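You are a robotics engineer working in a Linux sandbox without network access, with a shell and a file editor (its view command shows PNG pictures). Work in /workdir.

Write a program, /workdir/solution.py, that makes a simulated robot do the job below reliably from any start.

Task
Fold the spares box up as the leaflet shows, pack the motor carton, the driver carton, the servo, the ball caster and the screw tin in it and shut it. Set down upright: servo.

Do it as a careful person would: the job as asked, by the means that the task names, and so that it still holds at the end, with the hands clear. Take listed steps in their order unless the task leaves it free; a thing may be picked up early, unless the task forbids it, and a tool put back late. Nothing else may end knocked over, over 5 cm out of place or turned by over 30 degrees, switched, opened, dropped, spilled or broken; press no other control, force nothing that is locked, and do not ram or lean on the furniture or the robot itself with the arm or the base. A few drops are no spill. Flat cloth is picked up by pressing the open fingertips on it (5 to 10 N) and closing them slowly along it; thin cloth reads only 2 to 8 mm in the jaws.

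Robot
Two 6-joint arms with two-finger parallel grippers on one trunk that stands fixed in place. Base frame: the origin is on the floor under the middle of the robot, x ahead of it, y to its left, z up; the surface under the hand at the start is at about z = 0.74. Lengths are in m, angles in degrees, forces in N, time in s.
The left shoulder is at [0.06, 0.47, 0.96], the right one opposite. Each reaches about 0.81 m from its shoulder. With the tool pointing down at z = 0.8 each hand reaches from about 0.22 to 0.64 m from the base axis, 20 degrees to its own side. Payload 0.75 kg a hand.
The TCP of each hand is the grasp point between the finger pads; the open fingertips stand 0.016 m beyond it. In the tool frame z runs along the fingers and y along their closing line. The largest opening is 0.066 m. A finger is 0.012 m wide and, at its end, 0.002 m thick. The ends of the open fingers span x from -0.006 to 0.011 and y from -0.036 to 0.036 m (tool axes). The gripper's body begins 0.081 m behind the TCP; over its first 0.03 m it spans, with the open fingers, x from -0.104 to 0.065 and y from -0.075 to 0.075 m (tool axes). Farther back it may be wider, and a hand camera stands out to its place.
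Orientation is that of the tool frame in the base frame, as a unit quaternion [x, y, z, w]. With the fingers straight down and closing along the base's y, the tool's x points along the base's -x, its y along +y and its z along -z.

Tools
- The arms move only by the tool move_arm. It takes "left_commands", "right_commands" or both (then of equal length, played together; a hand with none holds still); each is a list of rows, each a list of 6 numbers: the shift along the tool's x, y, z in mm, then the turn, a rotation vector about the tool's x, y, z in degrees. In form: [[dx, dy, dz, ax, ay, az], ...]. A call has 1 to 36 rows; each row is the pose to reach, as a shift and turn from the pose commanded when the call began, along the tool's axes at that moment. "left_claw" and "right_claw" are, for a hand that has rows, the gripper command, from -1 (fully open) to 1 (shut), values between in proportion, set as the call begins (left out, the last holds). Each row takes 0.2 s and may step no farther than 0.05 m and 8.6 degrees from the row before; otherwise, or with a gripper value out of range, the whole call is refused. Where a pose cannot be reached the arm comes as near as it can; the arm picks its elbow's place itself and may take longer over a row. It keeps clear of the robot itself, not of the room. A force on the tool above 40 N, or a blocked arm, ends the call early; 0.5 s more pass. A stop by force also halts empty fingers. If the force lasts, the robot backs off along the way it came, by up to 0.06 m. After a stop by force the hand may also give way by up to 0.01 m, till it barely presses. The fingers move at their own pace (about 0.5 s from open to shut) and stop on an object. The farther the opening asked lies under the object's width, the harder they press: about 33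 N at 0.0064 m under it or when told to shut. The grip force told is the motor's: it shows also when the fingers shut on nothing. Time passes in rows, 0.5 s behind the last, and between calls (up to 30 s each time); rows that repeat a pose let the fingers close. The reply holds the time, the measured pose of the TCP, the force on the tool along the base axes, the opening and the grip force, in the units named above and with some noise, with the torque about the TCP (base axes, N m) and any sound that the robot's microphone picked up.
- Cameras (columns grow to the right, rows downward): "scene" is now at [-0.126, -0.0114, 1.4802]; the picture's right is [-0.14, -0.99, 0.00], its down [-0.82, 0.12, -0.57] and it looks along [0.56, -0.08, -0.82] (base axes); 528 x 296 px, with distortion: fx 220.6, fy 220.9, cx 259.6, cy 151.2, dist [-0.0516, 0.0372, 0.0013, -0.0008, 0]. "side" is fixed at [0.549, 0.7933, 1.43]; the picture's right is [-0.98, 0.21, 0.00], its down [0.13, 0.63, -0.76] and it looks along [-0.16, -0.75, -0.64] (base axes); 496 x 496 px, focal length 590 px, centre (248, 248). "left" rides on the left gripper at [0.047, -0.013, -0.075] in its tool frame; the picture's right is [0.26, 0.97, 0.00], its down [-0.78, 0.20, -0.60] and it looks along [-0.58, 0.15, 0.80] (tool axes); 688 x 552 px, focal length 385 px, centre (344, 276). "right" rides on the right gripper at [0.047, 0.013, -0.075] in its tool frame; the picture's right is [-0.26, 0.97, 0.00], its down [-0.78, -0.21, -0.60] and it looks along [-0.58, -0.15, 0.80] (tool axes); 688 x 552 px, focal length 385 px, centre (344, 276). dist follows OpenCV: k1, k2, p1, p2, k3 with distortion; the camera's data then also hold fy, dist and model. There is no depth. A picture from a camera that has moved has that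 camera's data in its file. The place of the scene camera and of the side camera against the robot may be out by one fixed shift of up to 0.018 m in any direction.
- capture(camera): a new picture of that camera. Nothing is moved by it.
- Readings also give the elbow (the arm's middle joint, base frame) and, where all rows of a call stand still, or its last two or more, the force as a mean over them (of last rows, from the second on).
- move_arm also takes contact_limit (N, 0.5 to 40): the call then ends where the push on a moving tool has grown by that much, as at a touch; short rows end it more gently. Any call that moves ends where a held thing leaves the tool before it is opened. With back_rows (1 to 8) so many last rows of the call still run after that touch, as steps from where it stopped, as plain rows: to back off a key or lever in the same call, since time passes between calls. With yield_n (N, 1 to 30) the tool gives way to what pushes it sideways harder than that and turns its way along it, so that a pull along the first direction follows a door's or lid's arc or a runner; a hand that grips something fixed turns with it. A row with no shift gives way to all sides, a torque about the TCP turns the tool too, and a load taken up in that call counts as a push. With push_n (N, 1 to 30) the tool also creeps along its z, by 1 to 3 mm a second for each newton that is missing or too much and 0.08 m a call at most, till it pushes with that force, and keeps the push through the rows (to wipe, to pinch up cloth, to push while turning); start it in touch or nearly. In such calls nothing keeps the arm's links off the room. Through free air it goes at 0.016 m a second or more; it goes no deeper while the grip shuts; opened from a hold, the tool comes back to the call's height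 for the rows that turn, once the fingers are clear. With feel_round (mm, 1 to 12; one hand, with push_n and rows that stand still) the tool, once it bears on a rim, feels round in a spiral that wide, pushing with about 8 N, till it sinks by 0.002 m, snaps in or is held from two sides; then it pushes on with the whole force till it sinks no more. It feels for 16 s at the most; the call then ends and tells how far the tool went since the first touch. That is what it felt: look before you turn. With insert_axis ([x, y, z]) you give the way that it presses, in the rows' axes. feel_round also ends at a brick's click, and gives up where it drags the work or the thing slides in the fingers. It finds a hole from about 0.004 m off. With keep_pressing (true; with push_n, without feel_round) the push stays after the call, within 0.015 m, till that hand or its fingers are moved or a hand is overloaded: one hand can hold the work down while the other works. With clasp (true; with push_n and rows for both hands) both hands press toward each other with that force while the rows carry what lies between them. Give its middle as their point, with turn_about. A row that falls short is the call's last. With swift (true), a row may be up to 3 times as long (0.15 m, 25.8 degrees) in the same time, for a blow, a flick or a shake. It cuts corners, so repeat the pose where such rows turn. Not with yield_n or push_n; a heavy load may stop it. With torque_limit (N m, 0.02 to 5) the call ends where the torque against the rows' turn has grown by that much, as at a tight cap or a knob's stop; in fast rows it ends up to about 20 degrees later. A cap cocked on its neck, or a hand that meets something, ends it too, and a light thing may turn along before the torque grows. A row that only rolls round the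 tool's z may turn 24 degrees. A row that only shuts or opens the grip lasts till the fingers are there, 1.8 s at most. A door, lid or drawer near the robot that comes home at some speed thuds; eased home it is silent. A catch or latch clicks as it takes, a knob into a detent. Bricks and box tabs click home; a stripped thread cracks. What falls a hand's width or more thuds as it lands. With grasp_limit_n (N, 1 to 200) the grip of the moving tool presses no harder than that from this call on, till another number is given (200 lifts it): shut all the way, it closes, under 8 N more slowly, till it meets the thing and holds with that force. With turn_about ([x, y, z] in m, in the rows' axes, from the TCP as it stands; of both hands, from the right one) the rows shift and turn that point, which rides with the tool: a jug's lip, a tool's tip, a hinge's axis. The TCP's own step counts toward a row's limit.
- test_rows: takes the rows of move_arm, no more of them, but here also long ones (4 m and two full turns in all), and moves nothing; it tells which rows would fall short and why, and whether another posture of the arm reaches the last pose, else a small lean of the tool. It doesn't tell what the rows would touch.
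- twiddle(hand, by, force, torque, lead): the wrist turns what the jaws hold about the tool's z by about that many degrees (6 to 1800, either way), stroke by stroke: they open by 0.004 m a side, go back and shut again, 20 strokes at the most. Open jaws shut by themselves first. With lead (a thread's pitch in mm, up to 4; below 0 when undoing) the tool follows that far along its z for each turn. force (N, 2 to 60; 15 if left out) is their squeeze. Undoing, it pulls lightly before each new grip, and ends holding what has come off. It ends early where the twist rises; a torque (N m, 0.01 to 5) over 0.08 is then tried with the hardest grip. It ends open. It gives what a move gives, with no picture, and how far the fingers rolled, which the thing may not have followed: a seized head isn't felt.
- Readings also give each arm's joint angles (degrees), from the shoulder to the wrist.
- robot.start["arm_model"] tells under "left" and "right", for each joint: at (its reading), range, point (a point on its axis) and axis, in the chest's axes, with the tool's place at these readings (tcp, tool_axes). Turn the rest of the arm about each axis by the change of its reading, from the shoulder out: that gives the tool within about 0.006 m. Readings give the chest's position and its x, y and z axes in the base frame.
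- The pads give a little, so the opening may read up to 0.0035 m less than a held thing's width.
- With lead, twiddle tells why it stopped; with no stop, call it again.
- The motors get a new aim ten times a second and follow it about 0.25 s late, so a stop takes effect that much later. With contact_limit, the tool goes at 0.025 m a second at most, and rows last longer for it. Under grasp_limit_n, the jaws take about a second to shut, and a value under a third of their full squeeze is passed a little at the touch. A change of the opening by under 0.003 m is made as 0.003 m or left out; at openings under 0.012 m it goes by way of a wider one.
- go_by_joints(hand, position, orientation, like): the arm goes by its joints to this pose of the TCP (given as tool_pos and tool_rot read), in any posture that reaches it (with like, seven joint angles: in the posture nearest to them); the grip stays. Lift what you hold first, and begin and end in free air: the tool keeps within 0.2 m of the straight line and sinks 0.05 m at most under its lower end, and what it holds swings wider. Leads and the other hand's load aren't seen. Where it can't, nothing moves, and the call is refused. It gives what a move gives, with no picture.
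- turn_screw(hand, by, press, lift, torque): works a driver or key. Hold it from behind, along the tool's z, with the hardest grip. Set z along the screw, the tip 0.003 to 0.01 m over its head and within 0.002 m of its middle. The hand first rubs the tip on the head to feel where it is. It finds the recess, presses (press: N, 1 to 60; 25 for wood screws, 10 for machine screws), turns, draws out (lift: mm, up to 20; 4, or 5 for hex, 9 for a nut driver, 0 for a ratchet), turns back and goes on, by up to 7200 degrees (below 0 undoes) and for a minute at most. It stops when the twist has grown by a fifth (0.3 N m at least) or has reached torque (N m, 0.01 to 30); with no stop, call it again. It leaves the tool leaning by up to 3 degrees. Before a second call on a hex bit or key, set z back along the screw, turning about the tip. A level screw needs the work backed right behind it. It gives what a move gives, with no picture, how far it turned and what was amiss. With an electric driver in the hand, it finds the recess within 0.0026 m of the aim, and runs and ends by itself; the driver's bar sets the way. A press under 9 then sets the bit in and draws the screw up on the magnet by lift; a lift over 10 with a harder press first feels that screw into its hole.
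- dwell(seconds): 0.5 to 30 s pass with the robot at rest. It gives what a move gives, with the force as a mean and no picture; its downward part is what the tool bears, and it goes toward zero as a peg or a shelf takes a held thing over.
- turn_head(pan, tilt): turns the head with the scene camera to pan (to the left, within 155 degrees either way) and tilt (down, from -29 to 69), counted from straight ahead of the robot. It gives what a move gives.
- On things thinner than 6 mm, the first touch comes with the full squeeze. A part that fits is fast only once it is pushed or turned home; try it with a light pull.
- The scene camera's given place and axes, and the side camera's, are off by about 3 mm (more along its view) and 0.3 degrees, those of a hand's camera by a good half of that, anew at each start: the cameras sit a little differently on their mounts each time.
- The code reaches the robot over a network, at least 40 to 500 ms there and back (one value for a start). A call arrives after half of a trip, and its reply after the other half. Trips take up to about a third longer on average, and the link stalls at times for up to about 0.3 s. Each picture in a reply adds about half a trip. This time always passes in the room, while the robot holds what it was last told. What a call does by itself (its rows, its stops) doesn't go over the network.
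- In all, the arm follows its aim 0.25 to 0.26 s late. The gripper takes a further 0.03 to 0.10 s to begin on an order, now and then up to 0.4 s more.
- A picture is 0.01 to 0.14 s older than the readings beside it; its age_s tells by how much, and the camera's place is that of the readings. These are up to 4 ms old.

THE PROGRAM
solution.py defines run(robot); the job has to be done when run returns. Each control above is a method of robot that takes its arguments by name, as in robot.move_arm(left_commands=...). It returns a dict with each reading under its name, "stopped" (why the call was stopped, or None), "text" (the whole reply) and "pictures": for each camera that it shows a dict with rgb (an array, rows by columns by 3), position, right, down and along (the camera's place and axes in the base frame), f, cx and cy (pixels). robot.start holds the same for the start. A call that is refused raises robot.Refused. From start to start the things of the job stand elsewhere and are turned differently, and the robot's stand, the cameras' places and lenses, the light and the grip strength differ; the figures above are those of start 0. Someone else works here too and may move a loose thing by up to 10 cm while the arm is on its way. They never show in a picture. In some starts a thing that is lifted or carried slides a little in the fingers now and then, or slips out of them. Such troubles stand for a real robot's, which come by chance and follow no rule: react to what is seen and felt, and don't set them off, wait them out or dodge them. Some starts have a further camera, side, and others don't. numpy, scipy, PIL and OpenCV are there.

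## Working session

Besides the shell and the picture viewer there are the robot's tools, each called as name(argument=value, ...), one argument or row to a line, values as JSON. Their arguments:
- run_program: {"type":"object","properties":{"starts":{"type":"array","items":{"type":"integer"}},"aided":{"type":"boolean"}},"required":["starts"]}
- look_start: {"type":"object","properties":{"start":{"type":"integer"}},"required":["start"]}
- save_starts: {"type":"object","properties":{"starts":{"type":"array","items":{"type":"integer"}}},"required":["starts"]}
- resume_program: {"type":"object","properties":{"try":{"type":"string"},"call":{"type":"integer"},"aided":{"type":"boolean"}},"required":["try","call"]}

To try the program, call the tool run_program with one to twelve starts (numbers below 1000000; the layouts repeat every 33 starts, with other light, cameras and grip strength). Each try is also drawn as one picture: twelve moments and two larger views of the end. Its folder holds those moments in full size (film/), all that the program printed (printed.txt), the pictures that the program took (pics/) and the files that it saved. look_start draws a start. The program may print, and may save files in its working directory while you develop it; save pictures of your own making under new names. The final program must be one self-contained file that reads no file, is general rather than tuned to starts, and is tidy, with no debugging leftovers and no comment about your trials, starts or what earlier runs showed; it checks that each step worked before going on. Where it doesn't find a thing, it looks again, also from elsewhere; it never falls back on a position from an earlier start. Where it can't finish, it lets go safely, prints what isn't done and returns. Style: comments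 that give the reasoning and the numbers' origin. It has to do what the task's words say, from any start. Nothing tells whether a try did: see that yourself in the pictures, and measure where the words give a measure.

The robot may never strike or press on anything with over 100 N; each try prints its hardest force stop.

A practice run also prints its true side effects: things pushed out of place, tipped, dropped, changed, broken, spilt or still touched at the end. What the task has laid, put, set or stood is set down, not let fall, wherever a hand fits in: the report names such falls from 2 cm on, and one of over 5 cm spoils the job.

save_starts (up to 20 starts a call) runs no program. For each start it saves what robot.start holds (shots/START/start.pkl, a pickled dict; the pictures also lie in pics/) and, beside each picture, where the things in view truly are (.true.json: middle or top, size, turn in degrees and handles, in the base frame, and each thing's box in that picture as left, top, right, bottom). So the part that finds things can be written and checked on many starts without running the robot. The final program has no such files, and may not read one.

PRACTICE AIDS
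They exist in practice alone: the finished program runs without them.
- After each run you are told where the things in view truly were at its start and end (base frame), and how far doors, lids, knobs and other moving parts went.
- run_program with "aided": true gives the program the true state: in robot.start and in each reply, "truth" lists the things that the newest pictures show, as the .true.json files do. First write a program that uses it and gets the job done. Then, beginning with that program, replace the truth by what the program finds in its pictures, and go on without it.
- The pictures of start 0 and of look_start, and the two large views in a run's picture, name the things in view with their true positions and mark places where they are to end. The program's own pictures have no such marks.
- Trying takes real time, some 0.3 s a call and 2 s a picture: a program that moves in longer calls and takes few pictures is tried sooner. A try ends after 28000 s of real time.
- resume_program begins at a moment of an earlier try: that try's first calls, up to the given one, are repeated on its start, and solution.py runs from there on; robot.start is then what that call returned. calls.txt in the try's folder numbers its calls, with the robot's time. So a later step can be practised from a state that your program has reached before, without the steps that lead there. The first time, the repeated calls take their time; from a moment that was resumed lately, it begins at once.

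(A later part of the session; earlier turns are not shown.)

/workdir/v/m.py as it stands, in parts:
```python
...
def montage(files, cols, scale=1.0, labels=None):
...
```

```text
truly, at the end (base frame, m): spares box middle [0.353, -0.003, 0.741], turned -3.0 degrees; motor carton middle [0.405, 0.004, 0.758], turned 87.0 degrees; spares box inside top [0.353, -0.001, 0.743], turned -3.0 degrees; driver carton middle [0.307, -0.022, 0.752], turned -93.0 degrees; servo middle [0.356, -0.024, 0.758], turned -93.0 degrees; ball caster middle [0.36, 0.036, 0.754], turned -128.0 degrees; screw tin middle [0.31, 0.039, 0.753], turned -9.0 degrees; green plug middle [0.331, -0.415, 0.746], turned -90.0 degrees; yellow plug middle [0.331, -0.37, 0.746], turned -90.0 degrees; green lead middle [0.455, -0.417, 0.743]; orange plug middle [0.331, -0.325, 0.746], turned -90.0 degrees; yellow lead middle [0.455, -0.372, 0.743]; orange lead middle [0.455, -0.327, 0.743]; red plug middle [0.331, -0.28, 0.746], turned -90.0 degrees; red lead middle [0.455, -0.282, 0.743]; green plug middle [0.579, -0.415, 0.746], turned -90.0 degrees
truly, parts that move: spares box back wall turns from 90 (shut) to 0 (open) degrees: -0 at the start, -1.4 to 90.6 on the way, 87.4 at the end; spares box left back ear turns from 90 (shut) to 0 (open) degrees: 0 at the start, 0 to 142.5 on the way, 89.7 at the end; spares box left side turns from 90 (shut) to 0 (open) degrees: 0 at the start, -0.1 to 130.8 on the way, 88.7 at the end; spares box lid turns from 90 (shut) to 0 (open) degrees: 0 at the start, -5.1 to 92.9 on the way, 92.9 at the end; spares box left lid wing turns from 90 (shut) to 0 (open) degrees: 0 at the start, -0.7 to 144.5 on the way, 86.4 at the end; spares box right back ear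 turns from 90 (shut) to 0 (open) degrees: 0 at the start, 0 to 141.5 on the way, 89.7 at the end; spares box lid flap turns from 90 (shut) to 0 (open) degrees: -0 at the start, -14.5 to 107.5 on the way, 86.6 at the end; spares box left front ear turns from 90 (shut) to 0 (open) degrees: -0 at the start, -1.2 to 139.8 on the way, 89.6 at the end

start 1060: the program ran to its end; ended at 1581 s after 818 calls; force stops 0; side effects: none; picture: runs/080_start1060/film.png
truly, at the start (base frame, m): spares box middle [0.455, 0.121, 0.741], turned -3.0 degrees; motor carton middle [0.686, -0.187, 0.755], turned -177.0 degrees; spares box inside top [0.455, 0.123, 0.743], turned -3.0 degrees; driver carton middle [0.459, -0.131, 0.749], turned -146.0 degrees; servo middle [0.539, -0.195, 0.755], turned 156.0 degrees; ball caster middle [0.307, -0.09, 0.751], turned -121.0 degrees; screw tin middle [0.303, -0.192, 0.75], turned 107.0 degrees; spares box left side middle [0.341, 0.128, 0.741], turned to 0.0 degrees (shut 90.0, open 0.0); spares box left front ear middle [0.335, 0.026, 0.741], turned to -0.0 degrees (shut 90.0, open 0.0); spares box left back ear middle [0.347, 0.227, 0.741], turned to 0.0 degrees (shut 90.0, open 0.0); spares box front wall middle [0.449, 0.022, 0.741], turned to -0.0 degrees (shut 90.0, open 0.0); spares box wall top middle [0.447, -0.004, 0.741], turned to -0.0 degrees (shut 90.0, open 0.0); red plug middle [0.331, -0.28, 0.746], turned -90.0 degrees; spares box back wall middle [0.461, 0.22, 0.741], turned to -0.0 degrees (shut 90.0, open 0.0); spares box inner wall middle [0.446, -0.029, 0.741], turned to 0.0 degrees (shut 90.0, open 0.0); orange plug middle [0.331, -0.325, 0.746], turned -90.0 degrees
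truly, at the end (base frame, m): spares box middle [0.36, -0.003, 0.741], turned -1.0 degrees; motor carton middle [0.411, 0.001, 0.758], turned -91.0 degrees; spares box inside top [0.36, -0.002, 0.743], turned -1.0 degrees; driver carton middle [0.311, -0.022, 0.752], turned -93.0 degrees; servo middle [0.365, -0.022, 0.758], turned -92.0 degrees; ball caster middle [0.368, 0.037, 0.754], turned -128.0 degrees; screw tin middle [0.315, 0.035, 0.753], turned 105.0 degrees; green plug middle [0.331, -0.415, 0.746], turned -90.0 degrees; yellow plug middle [0.331, -0.37, 0.746], turned -90.0 degrees; green lead middle [0.455, -0.417, 0.743]; orange plug middle [0.331, -0.325, 0.746], turned -90.0 degrees; yellow lead middle [0.455, -0.372, 0.743]; orange lead middle [0.455, -0.327, 0.743]; red plug middle [0.331, -0.28, 0.746], turned -90.0 degrees; red lead middle [0.455, -0.282, 0.743]; green plug middle [0.579, -0.415, 0.746], turned -90.0 degrees
truly, parts that move: spares box left side turns from 90 (shut) to 0 (open) degrees: 0 at the start, -0.1 to 130.9 on the way, 88.7 at the end; spares box left front ear turns from 90 (shut) to 0 (open) degrees: -0 at the start, -1.3 to 141.6 on the way, 89.6 at the end; spares box left back ear turns from 90 (shut) to 0 (open) degrees: 0 at the start, 0 to 141.8 on the way, 89.3 at the end; spares box front wall turns from 90 (shut) to 0 (open) degrees: -0 at the start, -1.5 to 91.2 on the way, 89.4 at the end; spares box wall top turns from 90 (shut) to 0 (open) degrees: -0 at the start, -0.1 to 97.3 on the way, 85.3 at the end; spares box back wall turns from 90 (shut) to 0 (open) degrees: -0 at the start, -1.3 to 90.6 on the way, 87.2 at the end; spares box inner wall turns from 90 (shut) to 0 (open) degrees: 0 at the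 start, 0 to 108.9 on the way, 95.3 at the end; spares box lid flap turns from 90 (shut) to 0 (open) degrees: 0 at the start, -15 to 106.1 on the way, 85.1 at the end
beginning the step anew: stopped in row 5 (right hand): the held thing left the tool; the commanded pose is now the measured one

start 1061: the program ran to its end; ended at 1534 s after 849 calls; force stops 0; side effects: none; picture: runs/080_start1061/film.png
truly, at the start (base frame, m): spares box middle [0.438, 0.201, 0.741], turned -5.0 degrees; motor carton middle [0.546, -0.03, 0.755], turned -141.0 degrees; spares box inside top [0.438, 0.203, 0.743], turned -5.0 degrees; driver carton middle [0.542, -0.123, 0.749], turned 169.0 degrees; servo middle [0.29, -0.106, 0.755], turned -46.0 degrees; ball caster middle [0.398, -0.022, 0.751], turned 10.0 degrees; screw tin middle [0.466, -0.104, 0.75], turned 69.0 degrees; red plug middle [0.331, -0.23, 0.746], turned -90.0 degrees; orange plug middle [0.331, -0.275, 0.746], turned -90.0 degrees; spares box left side middle [0.324, 0.211, 0.741], turned to 0.0 degrees (shut 90.0, open 0.0); red lead middle [0.455, -0.232, 0.743]; spares box left front ear middle [0.316, 0.109, 0.741], turned to -0.0 degrees (shut 90.0, open 0.0); yellow plug middle [0.331, -0.32, 0.746], turned -90.0 degrees; orange lead middle [0.455, -0.277, 0.743]; spares box left back ear middle [0.332, 0.309, 0.741], turned to 0.0 degrees (shut 90.0, open 0.0); spares box front wall middle [0.429, 0.102, 0.741], turned to -0.0 degrees (shut 90.0, open 0.0)
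truly, at the end (base frame, m): spares box middle [0.359, -0.004, 0.741], turned -1.0 degrees; motor carton middle [0.41, 0.005, 0.758], turned -92.0 degrees; spares box inside top [0.359, -0.002, 0.743], turned -1.0 degrees; driver carton middle [0.311, -0.022, 0.752], turned -92.0 degrees; servo middle [0.364, -0.025, 0.758], turned -90.0 degrees; ball caster middle [0.365, 0.035, 0.754], turned 8.0 degrees; screw tin middle [0.313, 0.034, 0.753], turned 82.0 degrees; green plug middle [0.331, -0.365, 0.746], turned -90.0 degrees; yellow plug middle [0.331, -0.32, 0.746], turned -90.0 degrees; green lead middle [0.455, -0.367, 0.743]; yellow lead middle [0.455, -0.322, 0.743]; orange plug middle [0.331, -0.275, 0.746], turned -90.0 degrees; orange lead middle [0.455, -0.277, 0.743]; red plug middle [0.331, -0.23, 0.746], turned -90.0 degrees; green plug middle [0.579, -0.365, 0.746], turned -90.0 degrees; red lead middle [0.455, -0.232, 0.743]
truly, parts that move: spares box left side turns from 90 (shut) to 0 (open) degrees: 0 at the start, -0.2 to 132 on the way, 89.1 at the end; spares box left front ear turns from 90 (shut) to 0 (open) degrees: -0 at the start, -1.1 to 141.9 on the way, 89.6 at the end; spares box left back ear turns from 90 (shut) to 0 (open) degrees: 0 at the start, 0 to 142.2 on the way, 89.5 at the end; spares box front wall turns from 90 (shut) to 0 (open) degrees: -0 at the start, -1 to 91.3 on the way, 89.5 at the end; spares box left lid wing turns from 90 (shut) to 0 (open) degrees: 0 at the start, -0.4 to 144.9 on the way, 87.5 at the end; spares box lid flap turns from 90 (shut) to 0 (open) degrees: 0 at the start, -14.4 to 103.6 on the way, 85.1 at the end; spares box lid turns from 90 (shut) to 0 (open) degrees: 0 at the start, -0.7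 to 93 on the way, 92.9 at the end; spares box back wall turns from 90 (shut) to 0 (open) degrees: -0 at the start, -2.6 to 90.6 on the way, 87.2 at the end

start 1062: the program ran to its end; ended at 1710 s after 805 calls; force stops 0; side effects: none; picture: runs/080_start1062/film.png
truly, at the start (base frame, m): spares box middle [0.413, 0.133, 0.741], turned 13.0 degrees; motor carton middle [0.441, -0.143, 0.755], turned 36.0 degrees; spares box inside top [0.413, 0.135, 0.743], turned 13.0 degrees; driver carton middle [0.605, -0.154, 0.749], turned -109.0 degrees; servo middle [0.315, -0.12, 0.755], turned 102.0 degrees; ball caster middle [0.696, -0.17, 0.751], turned -106.0 degrees; screw tin middle [0.295, -0.199, 0.75], turned 86.0 degrees; red plug middle [0.331, -0.28, 0.746], turned -90.0 degrees; orange plug middle [0.331, -0.325, 0.746], turned -90.0 degrees; red lead middle [0.455, -0.282, 0.743]; spares box left side middle [0.302, 0.108, 0.741], turned to 0.0 degrees (shut 90.0, open 0.0); orange lead middle [0.455, -0.327, 0.743]; spares box left front ear middle [0.325, 0.009, 0.741], turned to -0.0 degrees (shut 90.0, open 0.0); yellow plug middle [0.331, -0.37, 0.746], turned -90.0 degrees; yellow lead middle [0.455, -0.372, 0.743]; spares box left back ear middle [0.28, 0.204, 0.741], turned to 0.0 degrees (shut 90.0, open 0.0)
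truly, at the end (base frame, m): spares box middle [0.359, -0.004, 0.741], turned -1.0 degrees; motor carton middle [0.412, 0.002, 0.758], turned 88.0 degrees; spares box inside top [0.359, -0.002, 0.743], turned -1.0 degrees; driver carton middle [0.313, -0.023, 0.752], turned -92.0 degrees; servo middle [0.366, -0.025, 0.758], turned 89.0 degrees; ball caster middle [0.369, 0.038, 0.754], turned -43.0 degrees; green plug middle [0.331, -0.415, 0.746], turned -90.0 degrees; yellow plug middle [0.331, -0.37, 0.746], turned -90.0 degrees; green lead middle [0.455, -0.417, 0.743]; orange plug middle [0.331, -0.325, 0.746], turned -90.0 degrees; yellow lead middle [0.455, -0.372, 0.743]; orange lead middle [0.455, -0.327, 0.743]; red plug middle [0.331, -0.28, 0.746], turned -90.0 degrees; red lead middle [0.455, -0.282, 0.743]; green plug middle [0.579, -0.415, 0.746], turned -90.0 degrees; yellow plug middle [0.579, -0.37, 0.746], turned -90.0 degrees
truly, parts that move: spares box left side turns from 90 (shut) to 0 (open) degrees: 0 at the start, -0.3 to 130.8 on the way, 88.6 at the end; spares box left front ear turns from 90 (shut) to 0 (open) degrees: -0 at the start, -0.8 to 141.2 on the way, 89.6 at the end; spares box left back ear turns from 90 (shut) to 0 (open) degrees: 0 at the start, 0 to 142.7 on the way, 89.3 at the end; spares box lid flap turns from 90 (shut) to 0 (open) degrees: 0 at the start, -15.1 to 107.6 on the way, 84.5 at the end; spares box lid turns from 90 (shut) to 0 (open) degrees: 0 at the start, -1.2 to 93.5 on the way, 93.5 at the end; spares box right lid wing turns from 90 (shut) to 0 (open) degrees: 0 at the start, 0 to 144.8 on the way, 87.5 at the end; spares box left lid wing turns from 90 (shut) to 0 (open) degrees: 0 at the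 start, 0 to 145.2 on the way, 87.5 at the end; spares box back wall turns from 90 (shut) to 0 (open) degrees: -0 at the start, -4.2 to 90.6 on the way, 87.2 at the end

start 1063: the program ran to its end; ended at 1410 s after 798 calls; force stops 0; side effects: none; picture: runs/080_start1063/film.png
truly, at the start (base frame, m): spares box middle [0.404, 0.131, 0.741], turned -7.0 degrees; motor carton middle [0.582, -0.123, 0.755], turned -108.0 degrees; spares box inside top [0.404, 0.133, 0.743], turned -7.0 degrees; driver carton middle [0.51, -0.134, 0.749], turned 0.0 degrees; servo middle [0.43, -0.105, 0.755], turned -163.0 degrees; ball caster middle [0.282, -0.039, 0.751], turned -5.0 degrees; screw tin middle [0.331, -0.101, 0.75], turned -19.0 degrees; spares box left side middle [0.29, 0.145, 0.741], turned to 0.0 degrees (shut 90.0, open 0.0); spares box left front ear middle [0.279, 0.044, 0.741], turned to -0.0 degrees (shut 90.0, open 0.0); spares box left back ear middle [0.302, 0.243, 0.741], turned to 0.0 degrees (shut 90.0, open 0.0); red plug middle [0.331, -0.23, 0.746], turned -90.0 degrees; spares box front wall middle [0.392, 0.033, 0.741], turned to -0.0 degrees (shut 90.0, open 0.0); spares box back wall middle [0.415, 0.23, 0.741], turned to -0.0 degrees (shut 90.0, open 0.0); spares box wall top middle [0.389, 0.007, 0.741], turned to -0.0 degrees (shut 90.0, open 0.0); orange plug middle [0.331, -0.275, 0.746], turned -90.0 degrees; spares box inner wall middle [0.386, -0.018, 0.741], turned to -0.0 degrees (shut 90.0, open 0.0)
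truly, at the end (base frame, m): spares box middle [0.358, -0.003, 0.741], turned -2.0 degrees; motor carton middle [0.412, 0.001, 0.758], turned -92.0 degrees; spares box inside top [0.358, -0.001, 0.743], turned -2.0 degrees; driver carton middle [0.312, -0.024, 0.752], turned 89.0 degrees; servo middle [0.364, -0.024, 0.758], turned -91.0 degrees; ball caster middle [0.367, 0.035, 0.754], turned -23.0 degrees; screw tin middle [0.314, 0.037, 0.753], turned -7.0 degrees; green plug middle [0.331, -0.365, 0.746], turned -90.0 degrees; yellow plug middle [0.331, -0.32, 0.746], turned -90.0 degrees; green lead middle [0.455, -0.367, 0.743]; yellow lead middle [0.455, -0.322, 0.743]; orange plug middle [0.331, -0.275, 0.746], turned -90.0 degrees; orange lead middle [0.455, -0.277, 0.743]; red plug middle [0.331, -0.23, 0.746], turned -90.0 degrees; green plug middle [0.579, -0.365, 0.746], turned -90.0 degrees; red lead middle [0.455, -0.232, 0.743]
truly, parts that move: spares box left side turns from 90 (shut) to 0 (open) degrees: 0 at the start, -0.1 to 131.2 on the way, 88.5 at the end; spares box left front ear turns from 90 (shut) to 0 (open) degrees: -0 at the start, -0.8 to 140.8 on the way, 89.6 at the end; spares box left back ear turns from 90 (shut) to 0 (open) degrees: 0 at the start, 0 to 142.3 on the way, 89.6 at the end; spares box front wall turns from 90 (shut) to 0 (open) degrees: -0 at the start, -1.4 to 91.4 on the way, 89.5 at the end; spares box back wall turns from 90 (shut) to 0 (open) degrees: -0 at the start, -4.3 to 90.6 on the way, 87.2 at the end; spares box wall top turns from 90 (shut) to 0 (open) degrees: -0 at the start, -0.1 to 93.3 on the way, 84.1 at the end; spares box inner wall turns from 90 (shut) to 0 (open) degrees: -0 at the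 start, -0 to 110 on the way, 96.4 at the end; spares box lid flap turns from 90 (shut) to 0 (open) degrees: 0 at the start, -15.1 to 104.1 on the way, 85.1 at the end

start 1064: the program ran to its end; ended at 1642 s after 835 calls; force stops 0; side effects: none; picture: runs/080_start1064/film.png
truly, at the start (base frame, m): spares box middle [0.459, 0.132, 0.741], turned -3.0 degrees; motor carton middle [0.62, -0.093, 0.755], turned -68.0 degrees; spares box inside top [0.459, 0.134, 0.743], turned -3.0 degrees; driver carton middle [0.505, -0.132, 0.749], turned -92.0 degrees; servo middle [0.292, -0.09, 0.755], turned -82.0 degrees; ball caster middle [0.434, -0.139, 0.751], turned -166.0 degrees; screw tin middle [0.272, 0.035, 0.75], turned 59.0 degrees; spares box left side middle [0.345, 0.138, 0.741], turned to 0.0 degrees (shut 90.0, open 0.0); red plug middle [0.331, -0.23, 0.746], turned -90.0 degrees; spares box left front ear middle [0.34, 0.036, 0.741], turned to -0.0 degrees (shut 90.0, open 0.0); spares box left back ear middle [0.35, 0.237, 0.741], turned to 0.0 degrees (shut 90.0, open 0.0); orange plug middle [0.331, -0.275, 0.746], turned -90.0 degrees; spares box inner wall middle [0.451, -0.018, 0.741], turned to 0.0 degrees (shut 90.0, open 0.0); red lead middle [0.455, -0.232, 0.743]; spares box front wall middle [0.454, 0.033, 0.741], turned to -0.0 degrees (shut 90.0, open 0.0); spares box wall top middle [0.452, 0.007, 0.741], turned to -0.0 degrees (shut 90.0, open 0.0)
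truly, at the end (base frame, m): spares box middle [0.357, 0.001, 0.741], turned -1.0 degrees; motor carton middle [0.409, 0.005, 0.758], turned -91.0 degrees; spares box inside top [0.357, 0.002, 0.743], turned -1.0 degrees; driver carton middle [0.31, -0.021, 0.752], turned -89.0 degrees; servo middle [0.362, -0.022, 0.758], turned -90.0 degrees; ball caster middle [0.363, 0.039, 0.754], turned -173.0 degrees; screw tin middle [0.311, 0.037, 0.753], turned 73.0 degrees; green plug middle [0.331, -0.365, 0.746], turned -90.0 degrees; yellow plug middle [0.331, -0.32, 0.746], turned -90.0 degrees; green lead middle [0.455, -0.367, 0.743]; yellow lead middle [0.455, -0.322, 0.743]; orange plug middle [0.331, -0.275, 0.746], turned -90.0 degrees; orange lead middle [0.455, -0.277, 0.743]; red plug middle [0.331, -0.23, 0.746], turned -90.0 degrees; green plug middle [0.579, -0.365, 0.746], turned -90.0 degrees; red lead middle [0.455, -0.232, 0.743]
truly, parts that move: spares box left side turns from 90 (shut) to 0 (open) degrees: 0 at the start, -0.1 to 131.4 on the way, 88.7 at the end; spares box left front ear turns from 90 (shut) to 0 (open) degrees: -0 at the start, -1 to 140.6 on the way, 89.6 at the end; spares box left back ear turns from 90 (shut) to 0 (open) degrees: 0 at the start, 0 to 142.3 on the way, 89.3 at the end; spares box inner wall turns from 90 (shut) to 0 (open) degrees: 0 at the start, 0 to 108.8 on the way, 94.6 at the end; spares box front wall turns from 90 (shut) to 0 (open) degrees: -0 at the start, -1.5 to 91.2 on the way, 89.4 at the end; spares box wall top turns from 90 (shut) to 0 (open) degrees: -0 at the start, -0.1 to 96.7 on the way, 85.9 at the end; spares box lid flap turns from 90 (shut) to 0 (open) degrees: 0 at the start,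 -14.1 to 105.2 on the way, 85.6 at the end; spares box left lid wing turns from 90 (shut) to 0 (open) degrees: 0 at the start, -0.2 to 144.2 on the way, 87.5 at the end
beginning the step anew: the driver carton has been moved
```

```bash
cd /workdir; for d in runs/080_start*; do echo "== $d"; cat $d/printed.txt | cut -c1-250; done; cd v; python t_last.py 080
```

```text
== runs/080_start1053
== runs/080_start1054
beginning the step anew: stopped in row 6 (right hand): the held thing left the tool; the commanded pose is now the measured one
== runs/080_start1055
== runs/080_start1056
== runs/080_start1057
beginning the step anew: the screw tin has been moved
== runs/080_start1058
== runs/080_start1059
== runs/080_start1060
beginning the step anew: stopped in row 5 (right hand): the held thing left the tool; the commanded pose is now the measured one
== runs/080_start1061
== runs/080_start1062
== runs/080_start1063
== runs/080_start1064
beginning the step anew: the driver carton has been moved
```

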